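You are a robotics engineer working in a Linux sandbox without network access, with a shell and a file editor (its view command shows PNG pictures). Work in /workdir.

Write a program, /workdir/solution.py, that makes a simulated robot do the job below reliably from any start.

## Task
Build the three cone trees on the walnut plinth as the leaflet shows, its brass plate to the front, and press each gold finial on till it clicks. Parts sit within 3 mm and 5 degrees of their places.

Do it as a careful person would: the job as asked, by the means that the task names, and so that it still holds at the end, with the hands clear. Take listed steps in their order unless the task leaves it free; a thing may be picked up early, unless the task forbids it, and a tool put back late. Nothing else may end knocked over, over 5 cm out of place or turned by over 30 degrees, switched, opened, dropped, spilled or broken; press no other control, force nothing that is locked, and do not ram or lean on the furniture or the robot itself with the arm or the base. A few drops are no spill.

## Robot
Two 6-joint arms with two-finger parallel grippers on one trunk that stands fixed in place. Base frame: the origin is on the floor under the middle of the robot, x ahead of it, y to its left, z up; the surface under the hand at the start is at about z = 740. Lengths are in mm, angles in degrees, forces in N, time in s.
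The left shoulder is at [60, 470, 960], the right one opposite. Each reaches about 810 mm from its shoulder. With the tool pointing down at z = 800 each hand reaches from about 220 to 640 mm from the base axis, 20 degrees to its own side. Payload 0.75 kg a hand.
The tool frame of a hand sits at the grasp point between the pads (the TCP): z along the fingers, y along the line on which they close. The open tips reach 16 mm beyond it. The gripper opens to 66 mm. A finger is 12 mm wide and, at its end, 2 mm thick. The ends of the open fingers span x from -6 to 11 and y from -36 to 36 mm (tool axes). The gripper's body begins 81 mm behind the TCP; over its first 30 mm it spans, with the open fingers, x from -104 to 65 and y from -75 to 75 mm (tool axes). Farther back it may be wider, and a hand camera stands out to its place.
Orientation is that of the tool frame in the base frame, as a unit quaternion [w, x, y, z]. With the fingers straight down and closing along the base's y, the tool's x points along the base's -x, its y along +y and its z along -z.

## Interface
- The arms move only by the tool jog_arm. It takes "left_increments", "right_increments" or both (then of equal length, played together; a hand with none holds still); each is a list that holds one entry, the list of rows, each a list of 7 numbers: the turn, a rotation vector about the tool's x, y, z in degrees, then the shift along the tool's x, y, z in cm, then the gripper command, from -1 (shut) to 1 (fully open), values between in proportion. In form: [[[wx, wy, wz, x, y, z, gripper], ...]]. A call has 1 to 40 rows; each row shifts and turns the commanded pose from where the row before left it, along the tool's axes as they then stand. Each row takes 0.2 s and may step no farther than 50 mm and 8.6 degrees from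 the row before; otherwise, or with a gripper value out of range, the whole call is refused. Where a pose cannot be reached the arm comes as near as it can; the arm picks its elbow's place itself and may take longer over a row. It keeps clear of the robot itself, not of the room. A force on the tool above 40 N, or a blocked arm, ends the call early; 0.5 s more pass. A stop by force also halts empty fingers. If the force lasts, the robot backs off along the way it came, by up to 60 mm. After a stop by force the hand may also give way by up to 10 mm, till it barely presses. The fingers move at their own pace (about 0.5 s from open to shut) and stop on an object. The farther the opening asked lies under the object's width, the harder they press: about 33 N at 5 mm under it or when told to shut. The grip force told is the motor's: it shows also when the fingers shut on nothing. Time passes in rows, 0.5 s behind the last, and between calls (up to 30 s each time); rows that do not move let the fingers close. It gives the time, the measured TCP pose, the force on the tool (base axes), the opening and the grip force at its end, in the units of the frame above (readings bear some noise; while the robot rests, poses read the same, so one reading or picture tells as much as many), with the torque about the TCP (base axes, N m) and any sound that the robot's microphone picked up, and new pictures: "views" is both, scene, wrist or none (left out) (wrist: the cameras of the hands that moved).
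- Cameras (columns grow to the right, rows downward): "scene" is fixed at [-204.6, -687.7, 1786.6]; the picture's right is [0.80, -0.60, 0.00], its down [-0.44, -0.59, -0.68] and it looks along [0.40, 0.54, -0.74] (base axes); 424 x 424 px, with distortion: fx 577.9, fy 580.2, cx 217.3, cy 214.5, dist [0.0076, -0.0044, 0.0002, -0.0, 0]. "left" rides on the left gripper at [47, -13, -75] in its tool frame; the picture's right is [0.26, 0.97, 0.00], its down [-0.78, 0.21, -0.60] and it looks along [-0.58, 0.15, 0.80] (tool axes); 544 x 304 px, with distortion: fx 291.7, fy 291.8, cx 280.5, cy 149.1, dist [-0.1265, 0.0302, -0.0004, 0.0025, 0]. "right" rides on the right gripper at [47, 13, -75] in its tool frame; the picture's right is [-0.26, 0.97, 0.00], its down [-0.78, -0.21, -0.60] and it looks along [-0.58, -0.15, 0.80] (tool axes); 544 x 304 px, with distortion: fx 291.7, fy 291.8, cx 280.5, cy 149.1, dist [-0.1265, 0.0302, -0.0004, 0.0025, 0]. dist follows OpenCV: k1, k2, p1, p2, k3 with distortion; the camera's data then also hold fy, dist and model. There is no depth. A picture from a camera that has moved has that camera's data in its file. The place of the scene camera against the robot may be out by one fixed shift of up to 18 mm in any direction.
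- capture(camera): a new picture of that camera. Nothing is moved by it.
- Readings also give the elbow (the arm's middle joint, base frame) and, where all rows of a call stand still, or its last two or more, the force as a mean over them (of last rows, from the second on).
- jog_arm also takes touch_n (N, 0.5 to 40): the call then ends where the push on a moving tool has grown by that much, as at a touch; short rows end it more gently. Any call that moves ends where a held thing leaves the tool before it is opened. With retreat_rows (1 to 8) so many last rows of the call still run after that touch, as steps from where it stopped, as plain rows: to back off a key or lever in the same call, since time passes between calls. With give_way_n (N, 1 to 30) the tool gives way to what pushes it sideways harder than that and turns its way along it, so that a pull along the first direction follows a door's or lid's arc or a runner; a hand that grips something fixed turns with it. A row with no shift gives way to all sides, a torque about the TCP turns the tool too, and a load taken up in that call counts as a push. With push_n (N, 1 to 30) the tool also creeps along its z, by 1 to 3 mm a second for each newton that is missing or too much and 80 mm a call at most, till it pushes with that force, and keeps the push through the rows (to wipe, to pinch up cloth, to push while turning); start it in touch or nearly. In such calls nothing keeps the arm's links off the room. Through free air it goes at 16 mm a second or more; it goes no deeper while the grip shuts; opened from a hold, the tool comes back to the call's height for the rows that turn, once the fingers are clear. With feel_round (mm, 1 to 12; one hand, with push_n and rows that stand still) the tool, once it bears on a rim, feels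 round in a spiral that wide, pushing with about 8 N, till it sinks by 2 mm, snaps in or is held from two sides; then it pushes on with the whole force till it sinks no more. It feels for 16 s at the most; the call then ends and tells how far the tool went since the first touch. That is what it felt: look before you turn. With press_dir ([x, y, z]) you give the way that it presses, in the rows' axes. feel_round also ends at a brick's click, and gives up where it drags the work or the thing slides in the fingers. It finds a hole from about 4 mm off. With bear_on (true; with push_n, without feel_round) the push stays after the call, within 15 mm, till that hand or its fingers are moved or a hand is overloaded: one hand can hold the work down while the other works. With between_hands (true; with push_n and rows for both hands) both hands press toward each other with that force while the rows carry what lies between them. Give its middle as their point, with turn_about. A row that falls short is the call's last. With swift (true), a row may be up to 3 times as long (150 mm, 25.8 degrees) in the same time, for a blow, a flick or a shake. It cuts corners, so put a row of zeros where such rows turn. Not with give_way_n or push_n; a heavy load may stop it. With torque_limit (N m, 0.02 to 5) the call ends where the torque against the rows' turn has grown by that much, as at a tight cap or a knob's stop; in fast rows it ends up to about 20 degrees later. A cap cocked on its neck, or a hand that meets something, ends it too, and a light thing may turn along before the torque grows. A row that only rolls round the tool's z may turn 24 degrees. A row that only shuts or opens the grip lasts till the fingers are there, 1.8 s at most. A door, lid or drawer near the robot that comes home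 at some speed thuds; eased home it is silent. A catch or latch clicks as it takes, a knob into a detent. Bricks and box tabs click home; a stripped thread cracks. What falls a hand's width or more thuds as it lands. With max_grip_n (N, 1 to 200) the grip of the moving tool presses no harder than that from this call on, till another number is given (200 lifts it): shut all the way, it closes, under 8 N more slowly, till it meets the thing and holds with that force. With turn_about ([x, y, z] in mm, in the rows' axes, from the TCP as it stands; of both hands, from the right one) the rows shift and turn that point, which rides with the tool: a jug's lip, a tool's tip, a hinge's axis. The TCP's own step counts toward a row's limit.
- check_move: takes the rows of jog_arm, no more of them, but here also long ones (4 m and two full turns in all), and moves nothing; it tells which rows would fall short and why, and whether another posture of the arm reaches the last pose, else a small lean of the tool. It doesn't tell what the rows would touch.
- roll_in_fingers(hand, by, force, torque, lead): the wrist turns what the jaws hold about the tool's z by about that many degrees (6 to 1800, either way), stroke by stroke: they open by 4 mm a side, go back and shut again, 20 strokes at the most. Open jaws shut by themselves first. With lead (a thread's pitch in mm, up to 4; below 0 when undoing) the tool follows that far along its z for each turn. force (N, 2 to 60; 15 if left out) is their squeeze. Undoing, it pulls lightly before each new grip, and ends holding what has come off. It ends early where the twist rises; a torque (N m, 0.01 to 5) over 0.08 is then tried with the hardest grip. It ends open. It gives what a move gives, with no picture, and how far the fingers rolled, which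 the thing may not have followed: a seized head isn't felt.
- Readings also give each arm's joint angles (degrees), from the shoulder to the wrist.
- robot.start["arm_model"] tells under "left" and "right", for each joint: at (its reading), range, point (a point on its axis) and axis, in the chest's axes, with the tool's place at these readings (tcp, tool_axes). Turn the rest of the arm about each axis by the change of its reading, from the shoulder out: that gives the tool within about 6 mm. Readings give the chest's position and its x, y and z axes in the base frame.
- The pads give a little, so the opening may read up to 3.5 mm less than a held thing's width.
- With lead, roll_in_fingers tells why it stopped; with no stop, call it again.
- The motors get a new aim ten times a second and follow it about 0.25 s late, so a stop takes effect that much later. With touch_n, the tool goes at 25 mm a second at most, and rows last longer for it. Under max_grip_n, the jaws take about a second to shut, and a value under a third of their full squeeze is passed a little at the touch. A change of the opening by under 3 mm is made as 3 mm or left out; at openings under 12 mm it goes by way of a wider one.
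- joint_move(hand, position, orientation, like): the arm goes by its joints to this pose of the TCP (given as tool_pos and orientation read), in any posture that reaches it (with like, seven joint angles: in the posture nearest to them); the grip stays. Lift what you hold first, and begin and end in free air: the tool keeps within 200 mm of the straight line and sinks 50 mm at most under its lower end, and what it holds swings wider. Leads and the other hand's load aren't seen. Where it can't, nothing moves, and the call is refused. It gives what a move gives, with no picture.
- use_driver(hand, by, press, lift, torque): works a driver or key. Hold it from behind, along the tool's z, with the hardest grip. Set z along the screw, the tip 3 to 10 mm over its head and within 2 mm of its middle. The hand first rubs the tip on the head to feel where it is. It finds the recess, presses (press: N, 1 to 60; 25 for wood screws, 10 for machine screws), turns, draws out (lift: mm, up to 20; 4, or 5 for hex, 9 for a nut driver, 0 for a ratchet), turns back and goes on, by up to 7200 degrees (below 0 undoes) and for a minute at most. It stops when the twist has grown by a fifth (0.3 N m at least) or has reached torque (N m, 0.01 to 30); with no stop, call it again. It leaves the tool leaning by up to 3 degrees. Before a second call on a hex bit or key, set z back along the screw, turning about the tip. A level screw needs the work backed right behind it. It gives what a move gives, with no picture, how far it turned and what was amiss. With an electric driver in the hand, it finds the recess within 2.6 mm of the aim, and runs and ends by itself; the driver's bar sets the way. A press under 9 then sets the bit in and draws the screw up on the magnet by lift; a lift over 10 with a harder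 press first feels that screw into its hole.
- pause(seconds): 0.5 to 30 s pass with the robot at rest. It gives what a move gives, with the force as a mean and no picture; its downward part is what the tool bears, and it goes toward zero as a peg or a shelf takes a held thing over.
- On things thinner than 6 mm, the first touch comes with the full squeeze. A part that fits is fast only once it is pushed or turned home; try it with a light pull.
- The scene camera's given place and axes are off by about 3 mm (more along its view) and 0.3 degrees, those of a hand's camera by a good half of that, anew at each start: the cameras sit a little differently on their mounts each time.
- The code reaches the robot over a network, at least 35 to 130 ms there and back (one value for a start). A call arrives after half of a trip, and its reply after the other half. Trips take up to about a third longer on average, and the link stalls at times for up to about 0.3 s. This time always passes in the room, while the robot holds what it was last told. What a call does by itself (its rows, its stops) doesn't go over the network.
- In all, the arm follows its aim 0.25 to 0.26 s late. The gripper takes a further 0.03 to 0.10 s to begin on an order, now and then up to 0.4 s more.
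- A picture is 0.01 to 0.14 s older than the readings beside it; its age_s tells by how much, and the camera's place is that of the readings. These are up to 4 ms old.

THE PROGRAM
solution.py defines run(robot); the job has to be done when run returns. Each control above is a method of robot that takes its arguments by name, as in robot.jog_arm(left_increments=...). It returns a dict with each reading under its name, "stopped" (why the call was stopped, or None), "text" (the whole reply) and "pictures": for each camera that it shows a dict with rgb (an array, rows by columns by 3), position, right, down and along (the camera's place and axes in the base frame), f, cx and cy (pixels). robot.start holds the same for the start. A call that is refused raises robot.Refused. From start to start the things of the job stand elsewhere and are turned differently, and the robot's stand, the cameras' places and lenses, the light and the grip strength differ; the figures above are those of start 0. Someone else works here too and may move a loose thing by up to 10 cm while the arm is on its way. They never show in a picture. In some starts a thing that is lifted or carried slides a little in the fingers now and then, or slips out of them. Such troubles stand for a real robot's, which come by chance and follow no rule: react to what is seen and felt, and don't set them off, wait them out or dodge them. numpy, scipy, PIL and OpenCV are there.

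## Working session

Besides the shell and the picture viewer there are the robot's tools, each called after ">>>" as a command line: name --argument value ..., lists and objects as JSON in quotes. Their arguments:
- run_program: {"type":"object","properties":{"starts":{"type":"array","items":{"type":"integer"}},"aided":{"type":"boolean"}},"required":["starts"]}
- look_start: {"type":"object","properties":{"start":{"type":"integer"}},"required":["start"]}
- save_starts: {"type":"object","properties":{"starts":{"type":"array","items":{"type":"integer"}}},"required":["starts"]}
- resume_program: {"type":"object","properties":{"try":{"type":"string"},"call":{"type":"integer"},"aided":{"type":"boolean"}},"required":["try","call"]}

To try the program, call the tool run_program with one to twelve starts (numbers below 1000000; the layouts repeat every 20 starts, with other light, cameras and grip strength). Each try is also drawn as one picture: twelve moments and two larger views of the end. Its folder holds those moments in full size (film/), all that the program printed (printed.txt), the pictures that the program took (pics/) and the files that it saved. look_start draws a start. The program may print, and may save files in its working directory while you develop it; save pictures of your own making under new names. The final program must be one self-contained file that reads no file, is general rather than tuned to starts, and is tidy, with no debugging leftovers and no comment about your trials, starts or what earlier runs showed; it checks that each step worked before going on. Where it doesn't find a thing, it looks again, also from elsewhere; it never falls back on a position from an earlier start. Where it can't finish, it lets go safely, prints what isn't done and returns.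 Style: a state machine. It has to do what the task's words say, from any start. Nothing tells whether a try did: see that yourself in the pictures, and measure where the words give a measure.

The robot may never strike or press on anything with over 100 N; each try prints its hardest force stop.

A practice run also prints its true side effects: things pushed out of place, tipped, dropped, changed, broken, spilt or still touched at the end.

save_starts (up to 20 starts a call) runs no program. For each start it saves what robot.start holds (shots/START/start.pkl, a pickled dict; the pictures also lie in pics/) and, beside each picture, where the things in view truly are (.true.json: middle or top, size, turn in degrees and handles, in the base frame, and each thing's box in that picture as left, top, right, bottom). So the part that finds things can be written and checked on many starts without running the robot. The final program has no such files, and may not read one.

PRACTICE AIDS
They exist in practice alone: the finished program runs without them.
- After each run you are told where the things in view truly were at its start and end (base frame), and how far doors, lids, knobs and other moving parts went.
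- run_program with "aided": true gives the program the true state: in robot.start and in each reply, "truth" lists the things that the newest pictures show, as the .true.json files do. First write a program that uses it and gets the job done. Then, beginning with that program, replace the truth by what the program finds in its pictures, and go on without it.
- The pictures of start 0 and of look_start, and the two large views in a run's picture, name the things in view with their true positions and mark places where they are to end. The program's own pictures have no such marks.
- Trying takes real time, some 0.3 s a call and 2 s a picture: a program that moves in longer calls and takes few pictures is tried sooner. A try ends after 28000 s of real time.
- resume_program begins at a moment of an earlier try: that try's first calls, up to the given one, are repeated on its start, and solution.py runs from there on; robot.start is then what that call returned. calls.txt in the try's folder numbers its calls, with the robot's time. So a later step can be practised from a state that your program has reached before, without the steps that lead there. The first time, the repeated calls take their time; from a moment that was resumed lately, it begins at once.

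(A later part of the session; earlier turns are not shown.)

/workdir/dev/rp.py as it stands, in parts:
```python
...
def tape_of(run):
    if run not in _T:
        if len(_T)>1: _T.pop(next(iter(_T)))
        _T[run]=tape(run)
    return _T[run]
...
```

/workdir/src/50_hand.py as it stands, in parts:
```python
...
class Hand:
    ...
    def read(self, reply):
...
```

```bash
cd /workdir && cat dev/rp.py; cat src/20_arm.py; grep -v "sink\|      go" runs/037_start100/log.txt | cut -c1-180 | sed -n 95,260p
```

```text
exec(open('/workdir/dev/lib.py').read())
import io
def thaw(path):
    class U(pickle.Unpickler):
        def persistent_load(s, p):
            return {'robot': lambda: None, 'kind': lambda: LEAFLET[p[1]][p[2]], 'cls': lambda: globals()[p[1]], 'none': lambda: None}[p[0]]()
    return U(open(path,'rb')).load()
def state(run,n=None):
    fs=sorted(glob.glob(f'/workdir/runs/{run}*/state_*.pkl'),key=lambda f:int(f.split('_')[-1][:-4]))
    fs=[f for f in fs if n is None or int(f.split('_')[-1][:-4])<=n] or fs[:1]
    return thaw(fs[-1])
def hview(T,S,n):
    name,a,r=T[n]; h=a['camera']; kin=S['hands'][h=='right'].kin
    return HandView(r['pictures'][h],kin,next(x[2][h+'_opening'] for x in T[n:0:-1] if h+'_opening' in x[2]))
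def kind_of(name): return next(k for st in LEAFLET for k in st if k.name.startswith(name))
def overlay(V,shape,pose,half=None,out=460,edges=True):
    pts=visible_edges(V,shape,pose,5)[0] if edges else []
    return crop(V,pose.at(shape.height/2),half or max(shape.radius,shape.height/2)*1.3,pts,out)
def save(ims,cols,path='/workdir/tmp/a.png'):
    h=max(i.shape[0] for i in ims); w=max(i.shape[1] for i in ims); rows=(len(ims)+cols-1)//cols
    S=np.zeros((rows*h,cols*w,3),'u1')
    for k,i in enumerate(ims): S[k//cols*h:k//cols*h+i.shape[0],k%cols*w:k%cols*w+i.shape[1]]=i
    cv2.imwrite(path,S[...,::-1])
_T={}
def tape_of(run):
    if run not in _T:
        if len(_T)>1: _T.pop(next(iter(_T)))
        _T[run]=tape(run)
    return _T[run]
def fits(run):
    f=open(glob.glob(f'/workdir/runs/{run}*/fits.pkl')[0],'rb'); out=[]
    try:
        while 1: out.append(dict(pickle.load(f),run=run))
    except EOFError: pass
    return out
def fviews(F):
    T=tape_of(F['run']); out=[]
    for n,rot,eye,screens,tool in F['views']:
        name,a,r=T[n]; V=View(r['pictures'][a['camera']]); V.rot,V.eye,V.tool=rot,eye,tool
        V.screens=[(a,b,[Solid(x) for x in c]) for a,b,c in screens]; out.append(V)
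    return out
def shape_of(name): return globals()[name] if name.isupper() else kind_of(name).shape
def samples(key):
    F=pickle.load(open(f'/workdir/tmp/s_{key}.pkl','rb'))
    for f in F:
        f['V']=[]
        for (n,rot,eye,screens,tool),pic in zip(f['views'],f['pics']):
            V=View(pic); V.rot,V.eye,V.tool=rot,eye,tool; V.screens=[(a,b,[Solid(x) for x in c]) for a,b,c in screens]; f['V'].append(V)
    return F
def surveys(run):
    """(views, truths) of each tour of a run"""
    T=tape_of(run); S=state(run); L=[l.split() for l in open(glob.glob(f'/workdir/runs/{run}*/log.txt')[0]) if l.startswith('[')]; out=[]
    for a,b in zip(L,L[1:]):
        if a[-1] in('calibrate','survey','review'):
            ns=[n for n in range(int(a[0][1:])+1,int(b[0][1:])+1) if T[n][0]=='capture']
            if len(ns)>10: out.append(([hview(T,S,n) for n in ns],truths([(0,T[n][2]) for n in ns if 'truth' in T[n][2]]),ns[0]))
    return out


# ----------------------------------------------------------------------------- the arms

UPPER_ARM = np.array([59.55, 0.0, 300.0])
FOREARM = 300.0
WRIST_TO_TCP = 199.7
JOINT_LOW = np.array([-150.0, -95.0, 14.0, -115.0, 16.0, -168.0])
JOINT_HIGH = np.array([150.0, 66.0, 160.0, 115.0, 118.0, 168.0])
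JOINT_LEVERS = np.array([9.0, 9.0, 7.0, 3.5, 4.0, 2.5])
# What a calibration holds: joint offsets, shift and tilt of the shoulder, turn and shift of
# the camera on its mount, and the sag of the wrist under the gripper's weight.
CAL_START = np.array([0.0] * 17 + [0.3])
CAL_SPREAD = np.array([1, .5, .5, 3, 2, 3, 5, 5, 8, .3, .3, .15, .15, .15, 1.3, 1.3, 1.3, .15])


class Kinematics:
    """One arm: where its motors say the tool is, and where it truly is once calibrated."""

    def __init__(self, side):
        self.side = side
        self.shoulder = np.array([60.0, -470.0 * side, 960.0])
        self.cal = CAL_START.copy()
        self.mount = None

    def chain(self, q):
        """Elbow, wrist, forearm frame and tool rotation for joint angles."""
        s = self.side
        upper = about(2, s * q[..., 0]) @ about(1, q[..., 1])
        elbow = self.shoulder + upper @ UPPER_ARM
        fore = upper @ about(1, q[..., 2]) @ about(2, s * q[..., 3])
        tool = fore @ about(1, q[..., 4]) @ about(2, s * q[..., 5])
        return elbow, elbow + FOREARM * fore[..., 2], fore, tool

    def read_pose(self, q):
        _, wrist, _, tool = self.chain(q)
        return tool, wrist + WRIST_TO_TCP * tool[..., 2]

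    def read_joints(self, rot, pos):
        """Inverse of read_pose; NaN where the pose is out of reach."""
        w = pos - WRIST_TO_TCP * rot[..., 2] - self.shoulder
        d, a, b = np.linalg.norm(w, axis=-1), np.linalg.norm(UPPER_ARM), FOREARM
        azimuth = np.degrees(np.arctan2(w[..., 1], w[..., 0]))
        slope = np.degrees(np.arctan2(np.hypot(w[..., 0], w[..., 1]), w[..., 2]))
        with np.errstate(invalid="ignore"):
            upper = slope - np.degrees(np.arccos((a * a + d * d - b * b) / (2 * a * d)))
            fore = slope + np.degrees(np.arccos((b * b + d * d - a * a) / (2 * b * d)))
        upper = upper - np.degrees(np.arctan2(UPPER_ARM[0], UPPER_ARM[2]))
        m = np.swapaxes(about(2, azimuth) @ about(1, fore), -1, -2) @ rot
        roll = np.degrees(np.arctan2(m[..., 1, 2], m[..., 0, 2]))
        pitch = np.degrees(np.arccos(np.clip(m[..., 2, 2], -1, 1)))
        spin = np.degrees(np.arctan2(m[..., 2, 1], -m[..., 2, 0]))
        s = self.side
        return np.stack([s * azimuth, upper, fore - upper, s * roll, pitch, s * spin], -1)

    def joint_errors(self, q, cal):
        _, _, fore, tool = self.chain(q)
        moment = np.cross(tool @ np.array([-0.16, 0.0, 0.72]), -UP)
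        axes = np.stack([self.side * fore[..., 2], fore[..., 1], self.side * tool[..., 2]], -2)
        sag = cal[17] * (axes @ moment[..., None])[..., 0]
        return cal[:6] + np.concatenate([np.zeros_like(sag), sag], -1)

    def pose(self, q, cal=None):
        """True rotation and position of the tool."""
        cal = self.cal if cal is None else cal
        rot, pos = self.read_pose(q + self.joint_errors(q, cal))
        tilt = about(0, cal[9]) @ about(1, cal[10])
        return tilt @ rot, (pos - self.shoulder) @ tilt.T + self.shoulder + cal[6:9]

    def joints(self, rot, pos):
        """Inverse of pose; NaN where the pose is out of reach or near a joint's limit."""
        tilt = about(0, self.cal[9]) @ about(1, self.cal[10])
        pos = (pos - self.shoulder - self.cal[6:9]) @ tilt + self.shoulder
        q = self.read_joints(tilt.T @ rot, pos)
        q = q - self.joint_errors(q - self.cal[:6], self.cal)
        allowed = ((q > JOINT_LOW) & (q < JOINT_HIGH)).all(-1)
        return np.where(allowed[..., None], q, np.nan)

    def lens(self, cal=None):
        """True rotation and position of the camera in the tool's axes."""
        cal = self.cal if cal is None else cal
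        return self.mount[0] @ turn(cal[11:14]), self.mount[1] + cal[14:17]

    def camera(self, q, cal=None):
        """True rotation and position of the camera."""
        (rot, pos), (lens_rot, lens_pos) = self.pose(q, cal), self.lens(cal)
        return rot @ lens_rot, pos + rot @ lens_pos

    def joints_of(self, view):
        """The joint angles at which a picture was taken, from its camera's given place."""
        rot = view.rot @ self.mount[0].T
        return self.read_joints(rot, view.eye - rot @ self.mount[1])
   held 420 [-0.  -0.2  8.3] lean 38.9 side 0.6 sup 0.83 open 8.6 mid [485.3  62.  870.3] T[486.0, 59.0, 872.0] 4
   held 430 [-0.  -0.2  8.3] lean 38.7 side 0.5 sup 0.79 open 8.6 mid [486.   64.2 869.3] T[487.0, 61.0, 871.0] 3
   held 441 [-0.  -0.3  8.3] lean 38.4 side 0.2 sup 0.80 open 8.6 mid [487.3  60.7 869.6] T[488.0, 57.0, 871.0] 3
   held 451 [-0.  -0.3  8.3] lean 38.3 side 0.1 sup 0.82 open 8.6 mid [488.9  63.9 868.1] T[489.0, 60.0, 870.0] 3
   held 462 [-0.  -0.3  8.3] lean 38.5 side 0.3 sup 0.85 open 8.6 mid [483.5  60.5 869.4] T[484.0, 57.0, 871.0] 3
   TROUBLE 462 the long rod did not go on
[462 t525 c44] recover
[465 t528 c44] carry
   held 466 [-0.  -0.2  8.3] lean 38.6 side 0.2 sup 0.80 open 8.6 mid [484.2  59.8 884.2] T[484.0, 56.0, 886.0] 4
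[466 t528 c44] leave
   held 467 [-0.  -0.2  8.3] lean 38.6 side 0.2 sup 0.80 open 8.6 mid [484.2  59.8 884.2] T[484.0, 56.0, 886.0] 4
   held 477 [-0.  -0.3  8.3] lean 38.5 side 0.3 sup 0.84 open 8.6 mid [487.5  63.3 869.8] T[488.0, 60.0, 872.0] 3
   held 489 [-0.  -0.3  8.3] lean 38.3 side -0.0 sup 0.79 open 8.6 mid [488.2  63.4 869.2] T[488.0, 60.0, 871.0] 3
   held 500 [-0.  -0.3  8.3] lean 38.3 side 0.2 sup 0.80 open 8.6 mid [484.6  60.3 866.7] T[484.0, 56.0, 869.0] 2
   held 510 [ 0.  -0.3  8.3] lean 38.1 side -0.1 sup 0.82 open 8.6 mid [485.6  62.7 870. ] T[485.0, 59.0, 872.0] 1
   held 522 [ 1.2 -0.   7.4] lean 38.1 side 0.1 sup 0.83 open 8.6 mid [485.6  60.2 869.1] T[486.0, 57.0, 872.0] 1
[534 t583 c44] release
[537 t587 c44] choose
   == right long rod [487.1  63.4 746.2] tilt 0 -> 1 None lean 35 q [51.4 56.7 52.6 -2.3 35.5  5. ]
[537 t587 c46] sight
   fit measured d [ 0.  -0.1  0.5] foot [352.8  -7.8 775.1] tilt 0.0 sup 0.87 T[355.0, -116.0, 828.0] 0
[541 t594 c46] approach
   fit approach d [-0.8 -0.3 -0. ] foot [486.4  63.3 746.2] tilt 0.2 sup 0.72 T[486.0, 58.0, 842.0] 3
[544 t598 c46] grasp
   grip [2.2 0.  5.9] lean 34.7 open 8.4 y off 0.1
[554 t609 c46] carry
   held 555 [ 1.1 -0.1  5.2] lean 30.4 side 0.7 sup 0.83 open 8.4 mid [484.2  62.1 888.6] T[486.0, 59.0, 887.0] 3
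[555 t609 c46] mate
   held 557 [ 1.2 -0.1  5.2] lean 30.5 side 0.7 sup 0.75 open 8.4 mid [353.9  -7.8 891.9] T[355.0, -11.0, 890.0] 1
   held 567 [ 1.2 -0.2  5.2] lean 30.1 side 0.1 sup 0.67 open 8.4 mid [353.1  -9.5 873.3] T[354.0, -12.0, 872.0] 4
   held 577 [ 1.2 -0.2  5.2] lean 30.1 side 0.1 sup 0.70 open 8.4 mid [353.2  -9.3 872.7] T[355.0, -12.0, 871.0] 4
   held 587 [ 1.1 -0.2  5.2] lean 30.4 side 0.4 sup 0.69 open 8.4 mid [351.1 -10.2 873. ] T[352.0, -12.0, 872.0] 4
   held 597 [ 1.1 -0.2  5.2] lean 30.4 side 0.5 sup 0.68 open 8.4 mid [352.1  -8.2 873.2] T[354.0, -11.0, 872.0] 4
   held 607 [ 1.1 -0.1  5.2] lean 30.8 side 0.8 sup 0.67 open 8.4 mid [354.   -9.6 873.7] T[356.0, -11.0, 873.0] 5
   held 617 [ 1.1 -0.1  5.2] lean 30.8 side 0.9 sup 0.66 open 8.4 mid [355.2  -7.  873.5] T[358.0, -9.0, 872.0] 6
   held 627 [1.2 0.  5.2] lean 36.1 side 0.6 sup 0.74 open 8.6 mid [354.5  -9.2 872.4] T[355.0, -11.0, 871.0] 8
   TROUBLE 627 the long rod did not go on
[627 t667 c47] recover
[630 t670 c47] carry
   held 631 [1.2 0.  5.2] lean 36.2 side 0.5 sup 0.75 open 8.6 mid [355.4 -10.4 885.5] T[356.0, -13.0, 884.0] 8
[631 t670 c47] sight
   held 633 [1.3 0.1 5.2] lean 36.5 side 0.5 sup 0.86 open 8.6 mid [352.1  24.2 889.4] T[354.0, 22.0, 888.0] 31
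   held 635 [1.1 0.2 5.3] lean 35.8 side 0.3 sup 0.63 open 8.6 mid [288.5 -25.8 898.5] T[290.0, -28.0, 898.0] 15
   fit measured d [-0.9 -0.6 -0.1] foot [351.9  -8.5 775. ] tilt 0.0 sup 0.91 T[354.0, -116.0, 828.0] 0
[635 t676 c48] mate
   held 637 [1.2 0.  5.2] lean 36.3 side 0.5 sup 0.83 open 8.6 mid [353.4  -8.8 887.5] T[354.0, -11.0, 886.0] 3
   held 647 [1.2 0.  5.2] lean 35.9 side 0.3 sup 0.79 open 8.6 mid [352.5  -9.  874.2] T[353.0, -12.0, 873.0] 2
   held 657 [1.2 0.  5.2] lean 35.9 side 0.2 sup 0.79 open 8.6 mid [353.   -8.1 873. ] T[354.0, -11.0, 872.0] 3
   held 667 [1.2 0.1 5.2] lean 36.3 side 0.9 sup 0.84 open 8.6 mid [351.2  -9.  874.4] T[352.0, -12.0, 873.0] 3
   held 677 [ 1.2 -0.   5.2] lean 35.9 side 0.2 sup 0.81 open 8.6 mid [350.2  -8.5 874.3] T[351.0, -11.0, 873.0] 2
   held 687 [ 1.2 -0.   5.2] lean 35.8 side -0.0 sup 0.80 open 8.6 mid [352.6 -10.6 872.9] T[353.0, -13.0, 872.0] 2
[698 t726 c48] release
[701 t730 c48] inspect
   fit see_placed d [-0.1  0.3  0. ] foot [351.9  -8.2 753. ] tilt 0.2 sup 0.80 T[352.0, -11.0, 848.0] 0
   book 1 long rod True 1
   book 1 long rod True 1
[702 t730 c48] choose
   == right medium rod [488.1 -77.5 746. ] tilt 0 -> 2 None lean 35 q [ 49.9  43.5  82.6 -42.3  35.3  75.5]
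[702 t730 c49] sight
   fit measured d [-1.7  0.6 -0.1] foot [350.8  96.8 774.2] tilt 0.0 sup 0.47 T[352.0, -11.0, 848.0] 0
[706 t739 c49] approach
   fit approach d [-1.   0.4  0.4] foot [487.3 -77.2 746.4] tilt 0.1 sup 0.69 T[489.0, -80.0, 832.0] 0
[709 t746 c50] grasp
   grip [3.8 0.  6.5] lean 35.2 open 8.6 y off 0.3
[719 t757 c50] carry
   held 720 [2.5 0.2 6.2] lean 34.4 side -0.1 sup 0.89 open 8.6 mid [488.1 -77.4 880. ] T[489.0, -80.0, 878.0] 1
[720 t757 c50] mate
   held 722 [2.5 0.2 6.3] lean 34.3 side -0.1 sup 0.77 open 8.6 mid [352.5  96.7 876.2] T[355.0, 94.0, 875.0] 0
[734 t772 c50] release
[737 t776 c50] inspect
   fit see_placed d [-0.2  0.4  0.4] foot [350.5  97.1 752.6] tilt 0.0 sup 0.75 T[353.0, 95.0, 838.0] 0
   book 2 medium rod True 1
   book 2 medium rod True 1
[738 t776 c50] choose
   == right finial [ 347.5 -368.9  756.8] tilt 90 -> 2 None lean 45 q [ -5.4  38.3 111.4  36.8  68.   23.4]
[738 t776 c52] sight
   fit measured d [ 1.5  1.7 -0.4] foot [351.9  98.8 863.7] tilt 0.3 sup 0.64 T[354.0, -380.0, 761.0] 0
[742 t784 c52] approach
   fit approach d [-1.1 -0.9 -0. ] foot [ 347.4 -369.2  756.7] tilt 89.9 sup 0.53 T[354.0, -380.0, 761.0] 0
[745 t793 c53] grasp
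   grip [ 3.4  0.  10.5] lean 45.1 open 21.1 y off -0.6
[751 t800 c53] carry
   held 752 [ 3.3 -0.1 10.4] lean 45.0 side 0.0 sup 0.45 open 21.1 mid [ 354.9 -382.3  801.4] T[352.0, -380.0, 805.0] 1
[752 t800 c53] mate
   held 754 [ 3.3 -0.2 14.1] lean 15.3 side 0.7 sup 0.53 open 21.1 mid [352.5  98.6 940.8] T[350.0, 92.0, 937.0] 89
   TROUBLE 754 the finial has slid in the fingers
[754 t807 c53] recover
[757 t811 c53] carry
   held 758 [ 3.2 -0.2 14.2] lean 15.5 side 0.8 sup 0.54 open 21.1 mid [353.1  98.7 952.7] T[350.0, 92.0, 949.0] 89
[758 t811 c53] sight
   TROUBLE 758 no room to put the finial in its place
[758 t811 c53] recover
[759 t812 c53] survey
   held 785 [ 3.2 -0.2 14.3] lean 15.5 side 0.8 sup 0.50 open 21.1 mid [ 235.8 -472.1 1030. ] T[231.0, -474.0, 1033.0] 35
   held 787 [ 3.3 -0.3 14.1] lean 15.5 side 0.8 sup 0.45 open 21.1 mid [ 325.2 -309.  1056.6] T[322.0, -310.0, 1060.0] 24
   held 789 [ 3.3 -0.4 14. ] lean 15.2 side 1.0 sup 0.56 open 21.1 mid [ 478.6 -154.6 1007. ] T[479.0, -151.0, 1009.0] 35
   held 791 [ 3.2 -0.6 14.4] lean 15.4 side 0.8 sup 0.46 open 21.1 mid [ 215.5 -132.9 1030.9] T[434.0, -368.0, 757.0] 90
   held 793 [ 3.2 -0.2 14.2] lean 15.5 side 0.9 sup 0.47 open 21.1 mid [ 278.3 -143.7 1058.6] T[277.0, -150.0, 1060.0] 45
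   held 795 [ 5.3 -0.3 13. ] lean -28.9 side 0.7 sup 0.51 open 21.1 mid [ 306.2 -218.  1061.8] T[307.0, -221.0, 1063.0] 35
   held 797 [ 5.2 -0.2 12.7] lean -28.9 side 0.7 sup 0.61 open 21.1 mid [ 301.  -167.  1031.3] T[303.0, -170.0, 1032.0] 35
   held 799 [ 6.1  0.4 10.2] lean -30.5 side 0.8 sup 0.63 open 21.1 mid [ 352.9 -149.2 1036.5] T[434.0, -368.0, 757.0] 90
   held 801 [ 6.1  0.4 10.1] lean -30.5 side 0.8 sup 0.73 open 21.1 mid [ 466.6 -166.  1031.2] T[469.0, -168.0, 1029.0] 46
   held 803 [ 6.2  0.4 10.1] lean -30.6 side 0.8 sup 0.81 open 21.1 mid [ 466.5 -509.8 1062.8] T[467.0, -512.0, 1061.0] 46
   held 805 [ 6.2  0.4 10.2] lean -30.5 side 0.8 sup 0.70 open 21.1 mid [ 303.1 -508.9 1017. ] T[304.0, -511.0, 1015.0] 25
   fit find_plinth d [-1.1 -0.4  0.4] foot [ 351.6 -168.   774.4] tilt 90.0 sup 0.67 T[264.0, -380.0, 761.0] 0
   stock 13 [('broca', 238, -264, 746, 0), ('paisl', 471, -254, 746, 0), ('strip', 344, -240, 746, 0), ('spool', 535, 5, 746, 0), ('spool', 256, 15, 746, 0), ('spool', 243, -99, 74
[806 t891 c77] carry
   held 807 [ 6.2  0.4 10.1] lean -30.6 side 0.8 sup 0.80 open 21.1 mid [ 271.3 -479.3 1062.5] T[271.0, -481.0, 1060.0] 45
[807 t891 c77] sight
   held 809 [ 6.2  0.4 10.1] lean -30.5 side 0.8 sup 0.66 open 21.1 mid [329.7  39.1 911.8] T[331.0, 37.0, 909.0] 86
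   held 811 [ 5.9  0.2 11.6] lean -27.1 side 0.7 sup 0.59 open 21.1 mid [303.3  25.6 989.3] T[304.0, 24.0, 988.0] 51
   fit measured d [-0.2 -0.6  1.1] foot [350.3  96.1 865. ] tilt 0.1 sup 0.62 T[304.0, 24.0, 988.0] 51
[811 t921 c78] mate
   held 813 [ 6.3  0.4 10. ] lean -25.9 side 0.7 sup 0.58 open 21.1 mid [351.5  95.2 951.8] T[354.0, 94.0, 950.0] 18
   fit measured d [-0.1 -0.   0.1] foot [350.3  96.1 865.1] tilt 0.1 sup 0.62 T[354.0, 94.0, 950.0] 18
   held 823 [6.4 0.5 9.9] lean -25.8 side 0.7 sup 0.60 open 21.1 mid [349.7  94.5 945.6] T[352.0, 93.0, 944.0] 19
   held 833 [ 6.3  0.4 10. ] lean -25.8 side 0.7 sup 0.57 open 21.1 mid [351.3  93.  946.6] T[353.0, 92.0, 944.0] 19
   held 842 [6.3 0.4 9.9] lean -25.9 side 0.7 sup 0.59 open 21.1 mid [350.2  95.9 945.1] T[352.0, 95.0, 943.0] 19
   held 851 [6.3 0.5 9.9] lean -25.8 side 0.7 sup 0.53 open 21.1 mid [351.3  96.2 945.2] T[353.0, 95.0, 943.0] 19
   held 860 [6.3 0.5 9.9] lean -25.8 side 0.7 sup 0.63 open 21.1 mid [349.1  94.8 942.8] T[351.0, 94.0, 941.0] 19
   held 869 [6.3 0.4 9.9] lean -25.9 side 0.7 sup 0.62 open 21.1 mid [350.2  93.  946.1] T[352.0, 92.0, 944.0] 19
[878 t976 c78] release
[881 t981 c78] inspect
   fit see_placed d [-0.1  0.2 -0.9] foot [350.6  96.8 912.6] tilt 0.7 sup 0.79 T[353.0, 95.0, 929.0] 0
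   book 2 finial True 1
   book 2 finial True 1
[882 t981 c78] choose
   == left press finial [350.6  96.8 912.6] tilt 1 -> 2 None lean 1 q [ 51.5  25.7  78.1   2.9  75.5 -38.5]
[882 t981 c79] press
   fit press d [ 0.7 -1.   0.8] foot [351.2  95.9 913.4] tilt 0.9 sup 0.61 T[434.0, -368.0, 757.0] 90
   SEE toolx [-0.  1. -0.] hole [350.5  96.6 774.4]
   SEE 0 892 [('rod', [353.0, 95.0, 838.0], 0, -67.0), ('finial', [353.0, 95.0, 929.0], 0, -110.0)]
      push 2 z 932.0 [-1.3 -1.2  1.6] [-0.2  0.5  5.7] 65.5
      !! 894 stopped in row 4 (left hand): the force on the tool passed its limit at 40 N (the readings are from after the stop); the commanded pose is now the measured one ['heard
   TROUBLE 894 the left arm stopped early: stopped in row 4 (left hand): the force on the tool passed its limit at 40 N (the readings are from after the stop); the commanded pose i
[894 t1004 c79] recover
[897 t1008 c79] survey
   fit find_plinth d [-1.1 -0.5  0.3] foot [ 351.5 -168.1  774.3] tilt 90.0 sup 0.67 T[264.0, -380.0, 761.0] 0
   stock 14 [('broca', 238, -264, 746, 0), ('paisl', 471, -254, 746, 0), ('strip', 344, -240, 745, 0), ('spool', 535, 5, 746, 0), ('spool', 256, 15, 746, 0), ('spool', 243, -100, 7
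[945 t1091 c97] inspect
   fit see_placed d [0. 0. 0.] foot [350.5  96.5 913.3] tilt 0.0 sup 0.00 T[353.0, 95.0, 928.0] 0
   fit see_placed d [0.4 0.1 0.2] foot [350.8  96.7 913.6] tilt 0.1 sup 0.67 T[434.0, -368.0, 757.0] 90
   book 2 finial True 3
[950 t1114 c98] choose
   == right finial [ 263.  -378.7  746.4] tilt 0 -> 0 None lean 10 q [  15.    11.8  146.8   24.4   26.  -127. ]
[950 t1114 c99] sight
   fit measured d [-0.4  0.2  0.1] foot [ 350.7 -113.3  843.9] tilt 0.1 sup 0.62 T[434.0, -368.0, 757.0] 90
[955 t1127 c99] approach
   fit approach d [-0.   1.3 -0. ] foot [ 263.  -377.4  746.4] tilt 0.0 sup 0.32 T[434.0, -368.0, 757.0] 90
   TROUBLE 958 the finial is no longer where it was
[958 t1133 c99] recover
[961 t1137 c99] survey
   fit find_plinth d [-1.  -0.4  0.3] foot [ 351.6 -168.   774.3] tilt 90.0 sup 0.68 T[264.0, -380.0, 761.0] 0
   stock 14 [('broca', 238, -264, 745, 0), ('paisl', 471, -254, 746, 0), ('strip', 345, -241, 745, 0), ('spool', 535, 5, 746, 0), ('spool', 256, 15, 746, 0), ('spool', 243, -100, 7
[1008 t1215 c115] choose
   == right finial [ 420.6 -374.1  757.1] tilt 89 -> 1 None lean 55 q [ 13.2  52.4  73.7   4.4  92.4 -27.1]
[1008 t1215 c116] sight
   fit measured d [ 1.9 -0.2 -0.3] foot [352.6  -9.1 883.5] tilt 0.6 sup 0.36 T[353.0, 95.0, 928.0] 0
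[1012 t1238 c116] approach
   fit approach d [-0.1  0.5 -0.1] foot [ 420.6 -373.6  757. ] tilt 89.4 sup 0.75 T[434.0, -368.0, 757.0] 90
[1015 t1246 c117] grasp
   grip [ 1.5  0.  13.2] lean 55.3 open 21.1 y off 1.6
[1023 t1255 c117] carry
   held 1024 [ 2.   0.1 13.2] lean 54.9 side 0.2 sup 0.69 open 21.1 mid [ 431.9 -367.2  796.3] T[433.0, -370.0, 796.0] 90
[1024 t1255 c117] mate
   held 1026 [ 2.   0.1 13.3] lean 55.0 side 0.2 sup 0.70 open 21.1 mid [351.   -9.4 969.1] T[351.0, -11.0, 967.0] 1
```

```bash
cd /workdir && cat src/55_scene.py src/30_view.py
```

```text
# ----------------------------------------------------------------------------- the work place

ROBOT_BODY = [Block((0, 0, 810), (352, 1400, 50)), Block((60, 470, 900), (130, 130, 220)),
              Block((60, -470, 900), (130, 130, 220))]


# How far the rod's tip stands out of a cone that is right down, and how high other parts may sit.
PROTRUSION = 12.5
MOST_HEIGHT = {"rod": 4.0, "spool": 4.0, "disc": 4.0, "cone": 1.6, "collar": 6.0, "finial": 8.0}


def measured(shape, guess, views, spread):
    """The pose of a shape that has to be there, pivoted at its top."""
    pose, support = fit_pose(shape, guess, views, spread, shape.height)
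    if support < 0.3:
        raise Trouble("the tree was not seen")
    return pose


def tenon_in(cone, views):
    """The pose of the rod's tip that stands out of a cone, and how well the pictures bear it out."""
    guess = Pose(cone.top() + (PROTRUSION - TENON_LENGTH) * UP)
    return fit_pose(TENON, guess, views, (0.9, 0.9, 1.5, 0.5, 0.5, 0), TENON_LENGTH)


def collar_on(cone, views):
    """The pose of a collar on a cone, by the step in whiteness at its upper rim; None if there is none."""
    heights = np.arange(-54.0, -8)
    points = cone.top() + (10.5 - cone.kind.taper * heights)[:, None, None] * RING + heights[:, None, None] * UP
    whites, counts = np.zeros(len(heights)), np.zeros(len(heights))
    for view in views:
        seen = view.sees(points) & (RING @ unit((view.eye - cone.top()) * [1, 1, 0]) > 0.5)
        whites += (sample(view.light, view.project(points)).min(-1) * seen).sum(1)
        counts += seen.sum(1)
    whites, counts = (np.convolve(sums, np.ones(10), "valid") for sums in (whites, counts))
    bands, enough = whites / np.maximum(counts, 1), counts > 30
    steps = (bands[:-10] - bands[10:]) * enough[:-10] * enough[10:]
    rim = steps.argmax()
    return Pose(cone.top() + (heights[rim + 10] - COLLAR.height) * UP) if steps[rim] > 0.6 * (bands[rim] + 0.01) else None


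class Scene:
    """What is known of the table: the plinth with its trees, the loose parts and what else stands there."""

    def __init__(self, holes, plan):
        self.trees = [[], [], []]
        self.clicked = set()
        self.place_plinth(np.array(holes[:3]) * [1, 1, 0] + PLINTH_TOP * UP)
        self.take_stock(plan)

    def place_plinth(self, holes):
        self.holes, across = holes, unit(holes[2] - holes[0])
        self.plinth = Block(holes[1] - 14 * UP, (98, 328, 28), np.column_stack([np.cross(across, UP), across, UP]))
        for hole, parts in zip(holes, self.trees):
            for part in parts:
                part.pose = Pose(hole + part.kind.seat * UP)

    def see_trees(self, plan):
        """Measures the plinth afresh and, on finished trees, the parts that have play."""
        self.place_plinth(find_plinth(plan, self.plinth))
        for parts in [] if self.wanted() else self.trees:
            for part in parts[3], parts[5]:
                views = nearest_views(plan.views, part.pose.at(part.kind.grip), 8)
                part.pose = measured(part.kind.shape, part.pose, views, (2.2, 2.2, 0.5, 0.2, 0.2, 0))

    def askew(self, limit):
        """The parts, with their trees, that stand farther than that off their holes."""
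        return [(tree, part) for tree, parts in enumerate(self.trees) for part in parts
                if np.linalg.norm((part.middle() - self.holes[tree])[:2]) > limit]

    def things(self):
        return [self.plinth, self.rack, self.leaflet] + self.loose + [part for tree in self.trees for part in tree]

    def floor_at(self, points):
        """The height of the table, board or plinth under some points."""
        over_board, over_plinth = (block.beyond(points)[..., :2].max(-1) < 0 for block in (self.board, self.plinth))
        return np.where(over_plinth, PLINTH_TOP, np.where(over_board, BOARD_TOP, TABLE_TOP))

    def step(self):
        """The leaflet's step that is under way."""
        return min(len(parts) for parts in self.trees)

    def wanted(self):
        """The kinds that this step still calls for, by their trees."""
        step = self.step()
        return {tree: LEAFLET[step][tree] for tree, parts in enumerate(self.trees) if len(parts) == step < len(LEAFLET)}

    def missing(self, role, held=None):
        """The kinds of that role whose parts are not held, built in or known to lie somewhere."""
        kinds = [kind for step in LEAFLET for kind in step if kind.role == role]
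        for part in self.things() + [held]:
            same = [kind for kind in kinds if isinstance(part, Part) and kind.name == part.kind.name]
            if same:
                kinds.remove(same[0])
        return kinds

    def take_stock(self, plan, held=None):
        """Finds the loose parts afresh."""
        self.board = find_board(plan)
        self.rack = find_rack(plan, self.plinth)
        self.leaflet = find_leaflet(plan, self.rack)
        self.loose = []
        self.loose += find_rods(plan, self.rack, self.missing("rod", held))
        for role in ("cone", "spool", "disc", "collar", "finial"):
            kinds = self.missing(role, held)
            for name in dict.fromkeys(kind.name for kind in kinds):
                same = [kind for kind in kinds if kind.name == name]
                self.loose += find_upright(plan, same[0], self.board, self.things(), len(same))
        for role in ("cone", "rod", "spool", "disc", "collar", "finial"):
            for kind in self.missing(role, held):
                self.loose += find_fallen(plan, kind, self.things())

    def way_onto(self, tree):
        """The pose in which a tree's next part belongs, and where its foot meets the tree on the way down."""
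        hole, parts = self.holes[tree], self.trees[tree]
        return Pose(hole + LEAFLET[len(parts)][tree].seat * UP), parts[0].top() if parts else hole

    def threaded_on(self, part):
        """The tree that a loose part hangs or stands on, or None."""
        offsets = part.pose.foot - self.holes
        trees = np.flatnonzero(np.hypot(offsets[:, 0], offsets[:, 1]) < 12)
        return int(trees[0]) if len(trees) and part.stands() else None

    def see_top(self, tree, views):
        """Measures, in close views, where the next part meets a tree: its hole, or its rod's tip."""
        parts, spread = self.trees[tree], (2.5, 2.5, 0.8, 0.8, 0.8, 0)
        if not parts:
            self.holes[tree] = measured(HOLE, Pose(self.holes[tree]), views, spread[:3] + (0, 0, 0)).foot
            return
        rod = parts[0]
        if len(parts) > 3:
            cone = parts[3]
            cone.pose = measured(cone.kind.shape, cone.pose, views, spread)
            tenon, support = tenon_in(cone, views)
            top = tenon.at(TENON_LENGTH) if support > 0.3 else cone.top() + PROTRUSION * UP
        else:
            guess = Pose(rod.top() - ROD_TOP.height * rod.pose.axis, rod.pose.axis)
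            top = measured(ROD_TOP, guess, views, spread).at(ROD_TOP.height)
        aside = (top - self.holes[tree]) * [1, 1, 0]
        self.holes[tree] += unit(aside) * max(np.linalg.norm(aside) - 4.5, 0)
        axis = unit(top - self.holes[tree] + 11 * UP)
        rod.pose = Pose(top - rod.kind.shape.height * axis, axis)

    def places_on(self, tree, kind):
        """The poses in which a part may have come to rest on a tree: in its place, or caught on the rod's shoulder."""
        seat, entry = self.way_onto(tree)
        return [seat] + [Pose(entry - TENON_LENGTH * UP)] * (kind.role in ("spool", "disc"))

    def see_placed(self, tree, kind, views):
        """The part of that kind, if close views show it on a tree."""
        if kind.role == "collar":
            pose = collar_on(self.trees[tree][3], views)
            return pose and Part(kind, pose)
        spread, pivot = ((1, 1, 1, 1, 1, 0), 11) if kind.role == "rod" else ((2, 2, 2.5, 2, 2, 0), kind.grip)
        for guess in self.places_on(tree, kind):
            pose, support = fit_pose(kind.shape, guess, views, spread, pivot)
            if support > 0.33:
                return Part(kind, pose)
        return None

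    def sits(self, tree, part, views):
        """Whether a part that was seen on a tree is right down and upright."""
        role = part.kind.role
        height = part.pose.foot[2] - self.way_onto(tree)[0].foot[2]
        if role == "cone":
            tenon, support = tenon_in(part, views)
            height = part.top()[2] + PROTRUSION - tenon.at(TENON_LENGTH)[2] if support > 0.35 else height - 2
        return height < MOST_HEIGHT[role] and angle_between(part.pose.axis, UP) < (12 if role == "finial" else 6)


def gaps(points, things):
    """The distance of points from the nearest of some things, up to FAR."""
    flat = points.reshape(-1, 3)
    x, y, z = np.ascontiguousarray(flat.T)
    gap = np.full(len(flat), FAR)
    for thing in things:
        low, high = thing.bounds()
        near = np.flatnonzero((z < high[2] + FAR) & (y > low[1] - FAR) & (y < high[1] + FAR))
        near = near[(x[near] > low[0] - FAR) & (x[near] < high[0] + FAR)]
        if len(near):
            gap[near] = np.minimum(gap[near], thing.distance(flat[near]))
    return gap.reshape(points.shape[:-1])


def arm_blocks(kin, q):
    """Boxes round an arm's hand and forearm."""
    elbow, wrist, fore, _ = kin.chain(q)
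    rot, pos = kin.pose(q)
    return [Block(pos + rot @ [-22, 0, -115], (180, 150, 264), rot), Block((elbow + wrist) / 2, (100, 100, 400), fore)]


class Space:
    """How much room one hand has among the things, at a given opening and with its load."""

    def __init__(self, kin, things, opening, load=None):
        self.kin, self.things = kin, things
        self.fingers, self.body = gripper_points(round(opening), kin.side)
        if load is not None:
            self.fingers = np.vstack([self.fingers, load.surface()])

    def measure(self, q):
        """For each posture the least gap to any thing, and the lowest point of fingers and load."""
        rot, pos = self.kin.pose(q)
        elbow, wrist, _, _ = self.kin.chain(q)
        fingers, body = (points @ np.swapaxes(rot, 1, 2) + pos[:, None] for points in (self.fingers, self.body))
        forearm = wrist[:, None] + np.linspace(0, 0.8, 7)[:, None] * (elbow - wrist)[:, None]
        forearm = (forearm[:, :, None] + 45 * np.vstack([np.eye(3), -np.eye(3)])).reshape(len(q), -1, 3)
        gap = gaps(np.concatenate([fingers, body, forearm], 1), self.things).min(1)
        return np.minimum(gap, body[..., 2].min(1) - BOARD_TOP), fingers[..., 2].min(1)

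    def room(self, q):
        gap, lowest = self.measure(q)
        return np.minimum(gap, lowest - BOARD_TOP)

    def along(self, rots, places, floor=BOARD_TOP + 1):
        """For ways of tool poses (way, pose), the joint angles and each way's least gap; -1 if barred."""
        q = self.kin.joints(rots, places)
        fine = ((q > JOINT_LOW + 3) & (q < JOINT_HIGH - 3)).all((1, 2))
        least = np.full(len(q), -1.0)
        if fine.any():
            gap, lowest = (v.reshape(-1, q.shape[1]).min(1) for v in self.measure(q[fine].reshape(-1, 6)))
            least[fine] = np.where(lowest > floor, gap, -1)
        return q, least

    def route(self, start, goal, margin):
        """Corners of a free way in joint space, or None."""
        ends = np.array([start, goal])
        rots, places = self.kin.pose(ends)
        slack = np.minimum(self.room(ends), margin) - 1.5
        nodes = [ends, self.high_postures()]
        for rot, pos in zip(rots, places):
            inward = unit((self.kin.shoulder - pos) * [1, 1, 0])
            shifts = [up * UP + back * way for up in (0, 50, 110, 190, 270) for way in (-rot[:, 2], inward)
                      for back in (0, 60, 140)]
            nodes.append(self.kin.joints(rot, pos + np.unique(shifts, axis=0)))
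        nodes = np.vstack(nodes)
        nodes = np.vstack([ends, nodes[2:][~np.isnan(nodes[2:]).any(1)]])

        def free(q):
            reach = np.linalg.norm(self.kin.pose(q)[1][:, None] - places, axis=-1)
            return self.room(q) >= np.minimum((slack + 0.1 * reach).min(1), margin)

        nodes = nodes[free(nodes) | (np.arange(len(nodes)) < 2)]
        cost = np.linalg.norm((nodes[:, None] - nodes) * JOINT_LEVERS, axis=-1) + 25
        checked = set()
        for _ in range(250):
            before = dijkstra(cost, indices=1, return_predecessors=True)[1]
            if before[0] < 0:
                return None
            path = [0]
            while path[-1] != 1:
                path.append(before[path[-1]])
            for a, b in zip(path, path[1:]):
                if (a, b) not in checked:
                    t = np.linspace(0, 1, int(cost[a, b] / 12) + 2)[1:-1, None]
                    if not free(nodes[a] + t * (nodes[b] - nodes[a])).all():
                        cost[a, b] = cost[b, a] = 0
                        break
                    checked.add((a, b))
            else:
                return nodes[path[1:]]
        return None

    def high_postures(self):
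        azimuth, lean, x, y, z = np.random.default_rng(0).uniform(
            (-30, -10, 230, -480, 1000), (100, 50, 500, 60, 1150), (90, 5)).T
        side = self.kin.side
        return self.kin.joints(attitude(side * azimuth, lean), np.column_stack([x, side * y, z]))


# ----------------------------------------------------------------------------- pictures

GAMMA = 2.2


def sample(image, uv):
    """Bilinear look-up of an image at pixel positions of any shape."""
    flat = uv.reshape(-1, 2).astype(np.float32)
    count = len(flat)
    padded = np.zeros((count // 1024 + 1, 1024, 2), np.float32)
    padded.reshape(-1, 2)[:count] = flat
    out = cv2.remap(image, padded, None, cv2.INTER_LINEAR, borderMode=cv2.BORDER_REPLICATE)
    return out.reshape((-1,) + image.shape[2:])[:count].reshape(uv.shape[:-1] + image.shape[2:])


class View:
    """A picture with the place of its camera and of the grippers that may hide things in it."""

    def __init__(self, picture):
        self.rgb = np.ascontiguousarray(picture["rgb"])
        self.size = np.array(self.rgb.shape[1::-1], float)
        self.focal = np.array([picture["f"], picture.get("fy", picture["f"])], float)
        self.centre = np.array([picture["cx"], picture["cy"]], float)
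        self.dist = np.array(picture.get("dist", np.zeros(5)), float)
        axes = np.column_stack([picture["right"], picture["down"], picture["along"]])
        self.rot = Rotation.from_matrix(axes).as_matrix()
        self.eye = np.array(picture["position"], float)
        self.screens = []
        self.light = cv2.GaussianBlur((self.rgb.astype(np.float32) / 255) ** GAMMA, (0, 0), 0.6)
        self.grey = self.light.mean(2)
        self.level = cv2.GaussianBlur(self.grey, (0, 0), 2.5) + 0.012

    def pixels(self, local):
        """Pixels of points given in the camera's axes; far outside for points it cannot see."""
        z = np.maximum(local[..., 2], 1e-3)
        x, y = np.clip(local[..., 0] / z, -1.6, 1.6), np.clip(local[..., 1] / z, -1.6, 1.6)
        k1, k2, p1, p2, k3 = self.dist
        r = x * x + y * y
        gain = 1 + r * (k1 + r * (k2 + r * k3))
        u = x * gain + 2 * p1 * x * y + p2 * (r + 2 * x * x)
        v = y * gain + 2 * p2 * x * y + p1 * (r + 2 * y * y)
        uv = np.stack([u, v], -1) * self.focal + self.centre
        return np.where(local[..., 2:] > 5, uv, -1e4)

    def project(self, points):
        return self.pixels((points - self.eye) @ self.rot)

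    def rays(self, uv):
        matrix = np.array([[self.focal[0], 0, self.centre[0]], [0, self.focal[1], self.centre[1]], [0, 0, 1]])
        xy = cv2.undistortPoints(np.asarray(uv, float).reshape(-1, 1, 2), matrix, self.dist)[:, 0]
        return unit(np.column_stack([xy, np.ones(len(xy))])) @ self.rot.T

    def on_level(self, uv, height):
        """Where the pixels' rays meet a level plane."""
        rays = self.rays(uv)
        return self.eye + rays * ((height - self.eye[2]) / np.minimum(rays[:, 2], -1e-3))[:, None]

    def inside(self, uv, border=3.0):
        return ((uv >= border) & (uv <= self.size - 1 - border)).all(-1)

    def sees(self, points, border=3.0):
        """Which points lie in the picture with no gripper before them."""
        seen = self.inside(self.project(points), border)
        for rot, pos, solids in self.screens:
            eye, local = (self.eye - pos) @ rot, (points - pos) @ rot
            for solid in solids:
                seen &= ~solid.blocks(eye, local, 0.8)
        return seen


class HandView(View):
    """A picture of a hand's camera, placed by the arm's calibration."""

    def __init__(self, picture, kin, opening):
        super().__init__(picture)
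        self.kin, self.q, self.opening = kin, kin.joints_of(self), opening
        self.place()

    def place(self):
        self.rot, self.eye = self.kin.camera(self.q)
        self.tool = self.kin.pose(self.q)
        self.screens = [(*self.tool, gripper_solids(round(self.opening), self.kin.side)[:2])]

    def past(self, solid, rot=np.eye(3), pos=np.zeros(3)):
        """The same picture, with a body that hides what lies behind it."""
        view = copy.copy(self)
        view.screens = self.screens + [(rot, pos, [solid])]
        return view

    def from_tool(self):
        """The same picture, placed in the tool's axes."""
        view = copy.copy(self)
        view.rot, view.eye = self.kin.lens()
        view.screens = [(np.eye(3), np.zeros(3), solids) for _, _, solids in self.screens]
        return view
```

```bash
cd /workdir && grep -n "!!" runs/037_start*/log.txt | cut -c1-420; grep stock runs/037_start100/log.txt | sed 's/.*collar//' | grep -o "('finia[^)]*)" | tr '\n' ' '; cat dev/t60.py; python dev/t60.py 037_start100 888 898 95
```

```text
runs/037_start100/log.txt:381:      !! 894 stopped in row 4 (left hand): the force on the tool passed its limit at 40 N (the readings are from after the stop); the commanded pose is now the measured one ['heard: snap']
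runs/037_start100/log.txt:506:      !! 1104 None ['heard: snap']
runs/037_start100/log.txt:549:      !! 1150 None ['heard: snap']
runs/037_start109/log.txt:110:      !! 192 None ['heard: snap']
runs/037_start109/log.txt:153:      !! 239 None ['heard: snap']
runs/037_start109/log.txt:213:      !! 307 None ['heard: snap']
runs/037_start111/log.txt:111:      !! 193 None ['heard: snap']
runs/037_start111/log.txt:157:      !! 242 None ['heard: snap']
runs/037_start111/log.txt:201:      !! 290 None ['heard: snap']
runs/037_start114/log.txt:111:      !! 192 None ['heard: snap']
runs/037_start114/log.txt:157:      !! 244 None ['heard: snap']
runs/037_start114/log.txt:200:      !! 290 None ['heard: snap']
('finia', 264, -379, 746, 0) ('finia', 354, -378, 746, 0) ('finia', 422, -374, 757, 89) ('finia', 264, -378, 746, 0) ('finia', 348, -369, 757, 90) ('finia', 422, -373, 757, 90) ('finia', 263, -379, 746, 0) ('finia', 263, -379, 746, 0) ('finia', 420, -374, 757, 89) ('finia', 263, -379, 746, 0) ('finia', 421, -374, 757, 89) exec(open('/workdir/dev/rp.py').read())
import sys
np.set_printoptions(precision=2,suppress=True,linewidth=200)
T=tape_of(sys.argv[1]); y0=float(sys.argv[4])
for n in range(int(sys.argv[2]),int(sys.argv[3])):
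    name,a,r=T[n]
    if name!='capture':
        k=[k for k in a if 'incr' in k][0]; h=k.split('_')[0]
        print(n,h,r['t'],r[h+'_tool_pos'],r[h+'_force'],r['stopped'],[l for l in r['text'].splitlines() if 'heard' in l])
    else:
        print(n,[(t['name'].split()[-1],t['centre'],t['yaw'],t['tilt']) for t in r['truth'] if abs(t['centre'][1]-y0)<30])
888 left 994.7 [351.1, 92.8, 873.5] [2.1, -2.0, 3.8] None []
889 left 995.5 [350.9, 93.0, 868.4] [0.9, -1.8, 3.9] None []
890 left 996.2 [351.3, 93.7, 864.2] [1.0, -0.9, 2.9] None []
891 right 1001.5 [368.2, -59.6, 938.1] [-3.3, -3.8, 3.1] None []
892 [('rod', [353.0, 95.0, 838.0], -67.0, 0), ('finial', [353.0, 95.0, 929.0], -110.0, 0)]
893 left 1002.6 [349.4, 92.5, 862.5] [-0.2, 0.5, 5.7] None []
894 left 1003.9 [349.5, 93.0, 861.9] [1.1, -2.2, 2.7] stopped in row 4 (left hand): the force on the tool passed its limit at 40 N (the readings are from after the stop); the commanded pose is now the measured one ['heard: snap']
895 left 1005.0 [349.5, 93.0, 861.9] [1.1, -0.8, 3.1] None []
896 left 1006.2 [349.5, 92.9, 861.9] [1.4, -2.3, 3.0] None []
897 left 1008.0 [347.5, 93.4, 923.7] [0.2, 0.4, -6.3] None []
```

```bash
cd /workdir && ls runs/037_start100 runs/031_start106; cat runs/037_start100/printed.txt | tail; sed -n 890,898p runs/037_start100/calls.txt | cut -c1-600; grep -h "push" runs/037_start*/log.txt
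```

```text
runs/031_start106:
calls.txt
film.png
fits.pkl
log.txt
printed.txt
solution.py
state_105.pkl
state_1140.pkl
state_138.pkl
state_174.pkl
state_224.pkl
state_281.pkl
state_330.pkl
state_380.pkl
state_450.pkl
state_48.pkl
state_521.pkl
state_568.pkl
state_611.pkl
state_646.pkl
state_694.pkl
state_729.pkl
state_762.pkl
state_797.pkl
state_826.pkl
state_889.pkl
state_917.pkl
state_935.pkl
state_963.pkl
tape0000.pkl
tape0334.pkl
tape0704.pkl
tape0993.pkl
tape1134.pkl

runs/037_start100:
calls.txt
film.png
fits.pkl
log.txt
printed.txt
solution.py
state_1008.pkl
state_1091.pkl
state_1111.pkl
state_1139.pkl
state_1157.pkl
state_48.pkl
state_537.pkl
state_702.pkl
state_738.pkl
state_84.pkl
state_882.pkl
state_950.pkl
tape0000.pkl
tape0282.pkl
tape0721.pkl
tape0945.pkl
trouble: the long rod did not go on
trouble: the finial has slid in the fingers
trouble: no room to put the finial in its place
trouble: the left arm stopped early: stopped in row 4 (left hand): the force on the tool passed its limit at 40 N (the readings are from after the stop); the commanded pose is now the measured one
trouble: the finial is no longer where it was
not done: the right tree lacks small disc, brocade cone, collar, finial
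not done: the middle tree lacks large disc, paisley cone, collar, finial
not done: the left tree lacks medium disc, striped cone, collar, finial
not done: the middle tree's finial stands off its place
built [2, 2, 2] calls 1158 cpu 141 MB 320
890 996.2 s jog_arm
891 1001.5 s jog_arm
892 1001.6 s capture
893 1002.6 s jog_arm
894 1003.9 s jog_arm
895 1005.0 s jog_arm
896 1006.2 s jog_arm
897 1008.0 s jog_arm
898 1012.5 s jog_arm
      push 2 z 932.0 [-1.3 -1.2  1.6] [-0.2  0.5  5.7] 65.5
      push 2 z 953.5 [-1.1  0.2  1.7] [-2.1 -4.2  6.2] 66.0
      push 11.0 z 953.2 [-1.4 -0.4  1.4] [-4.1 -8.1  4.8] 66.0
      push 17.0 z 952.2 [-2.1 -0.6  0.4] [-6.2 -8.1  3.9] 66.0
      push 2 z 913.5 [-0.8  0.8  2.5] [3.6 4.  8.6] 66.0
      push 11.0 z 912.6 [-1.9  0.3  1.6] [-6.  -7.8  3.7] 66.0
      push 2 z 912.2 [1.3 0.1 0.9] [3.5 5.3 7.3] 66.0
      push 11.0 z 911.4 [ 0.2 -1.9  0.1] [ -9.1 -12.3   2. ] 66.0
      push 2 z 951.4 [-0.6  0.3 -0.3] [ 0.9 -0.7  3.7] 65.8
      push 11.0 z 950.1 [-0.8  0.3 -1.6] [-1.8  2.6  3.9] 65.8
      push 2 z 931.1 [-1.1  0.5  0. ] [ 1.3 -0.4  4. ] 65.6
      push 11.0 z 929.7 [-1.6  0.2 -1.4] [-6.4  5.3  4.8] 65.6
      push 2 z 911.9 [-1.7  0.1  0.9] [ 0.2 -1.4  6.1] 66.0
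      push 11.0 z 911.4 [-1.8  0.4  0.3] [-5.8 -8.5  5. ] 66.0
      push 17.0 z 910.7 [-1.8  0.7 -0.4] [-4.5 -8.5  6.1] 66.0
      push 2 z 952.2 [0.6 0.8 0.5] [ 1.  -1.4  2.7] 66.0
      push 11.0 z 951.2 [ 1.8  1.8 -0.6] [0.1 0.1 8.1] 66.0
      push 17.0 z 950.0 [ 1.3  1.9 -1.7] [-2.   3.6  5.2] 66.0
      push 2 z 931.8 [ 0.1  0.9 -0.3] [-2.5  0.8  1. ] 66.0
      push 11.0 z 930.0 [-0.2  1.6 -2.1] [-5.   3.1  4.9] 66.0
      push 2 z 952.2 [-2.   0.9  1.2] [-4.4 -5.3  1.7] 65.9
      push 11.0 z 951.8 [-1.8  1.3  0.8] [-3.5 -5.6  3.5] 65.9
      push 17.0 z 950.8 [-1.8  0.7 -0.1] [-0.7 -1.5  2.5] 65.9
      push 2 z 912.2 [0.4 0.1 1.4] [-0.7  0.   2.8] 65.9
      push 11.0 z 911.8 [ 0.5 -1.5  1.1] [-1.2 -0.5  8.7] 65.9
      push 17.0 z 910.6 [ 0.4 -1.8 -0.2] [-1.4 -1.2  9.2] 65.9
      push 2 z 932.5 [-0.7 -0.8  1. ] [ 0.1 -0.6  7. ] 65.5
      push 11.0 z 930.9 [-1.2 -0.3 -0.6] [-0.7  0.   9.5] 65.5
```

```bash
cd /workdir && cat > /tmp/q.py <<'E'
exec(open('/workdir/dev/rp.py').read())
np.set_printoptions(precision=2,suppress=True,linewidth=200)
T=tape_of('037_start100')
for n in (893,894):
    name,a,r=T[n]; print(np.array(a['left_increments'][0])); print(r['text'])
E
python /tmp/q.py
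```

```text
[[ 0.18  0.12  0.59 -0.08 -0.3   0.12  1.  ]
 [ 0.1   0.14 -0.01  0.05 -0.03  0.12  1.  ]]
t: 1002.6
left_tool_pos: [349.4, 92.5, 862.5]
left_orientation: [0.006, 0.701, 0.713, -0.023]
left_force: [-0.2, 0.5, 5.7]
left_torque: [-0.2, -0.09, 0.01]
left_opening: 65.5
left_grasp_force: 0.0
left_joint angles: [51.5, 29.8, 0.0, 85.5, 2.8, 63.7, -38.9]
left_elbow: [185.1, 313.0, 1191.0]
right_tool_pos: [368.2, -59.5, 937.6]
right_orientation: [-0.419, 0.576, -0.568, -0.414]
right_force: [-4.1, -3.5, 2.7]
right_torque: [0.07, 0.01, 0.23]
right_opening: 44.2
right_grasp_force: 0.1
right_joint angles: [35.5, 22.6, 0.0, 113.2, 103.1, 52.8, -135.2]
right_elbow: [199.0, -371.0, 1213.9]
left joints allow a turn about the tool's z of: [130.0, -210.0]
chest position: [-0.1, 0.1, 960.0]
chest axes: [[1.0, 0.0, 0.0001], [0.0, 1.0, 0.0], [-0.0001, 0.0, 1.0]]
[[ 0.18  0.26 -0.02  0.1  -0.05  0.38  1.  ]
 [ 0.39  0.53 -0.02  0.2  -0.12  0.44  1.  ]
 [ 0.34  0.46 -0.02  0.17 -0.1   0.38  1.  ]
 [ 0.    0.    0.    0.    0.    0.    1.  ]
 [-0.68 -0.91  0.04 -0.32  0.2  -0.77  1.  ]
 [-0.45 -0.61  0.02 -0.22  0.14 -0.51  1.  ]]
t: 1003.9
left_tool_pos: [349.5, 93.0, 861.9]
left_orientation: [0.006, 0.701, 0.712, -0.021]
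left_force: [1.1, -2.2, 2.7]
left_torque: [0.2, 0.11, -0.06]
left_opening: 65.5
left_grasp_force: 0.0
left_joint angles: [51.5, 29.9, 0.0, 85.6, 2.7, 63.6, -38.9]
left_elbow: [185.0, 313.0, 1189.8]
right_tool_pos: [368.2, -59.5, 937.6]
right_orientation: [-0.418, 0.576, -0.567, -0.414]
right_force: [-1.9, -1.4, -0.2]
right_torque: [0.05, 0.02, -0.02]
right_opening: 44.2
right_grasp_force: 0.1
right_joint angles: [35.5, 22.6, 0.0, 113.2, 103.1, 52.8, -135.2]
right_elbow: [199.0, -371.0, 1213.9]
left joints allow a turn about the tool's z of: [130.0, -210.0]
chest position: [0.0, 0.1, 960.0]
chest axes: [[1.0, 0.0, 0.0], [0.0, 1.0, 0.0], [0.0, 0.0, 1.0]]
heard: snap
stops so far: 1, the hardest at 40 N
stopped in row 4 (left hand): the force on the tool passed its limit at 40 N (the readings are from after the stop); the commanded pose is now the measured one
```

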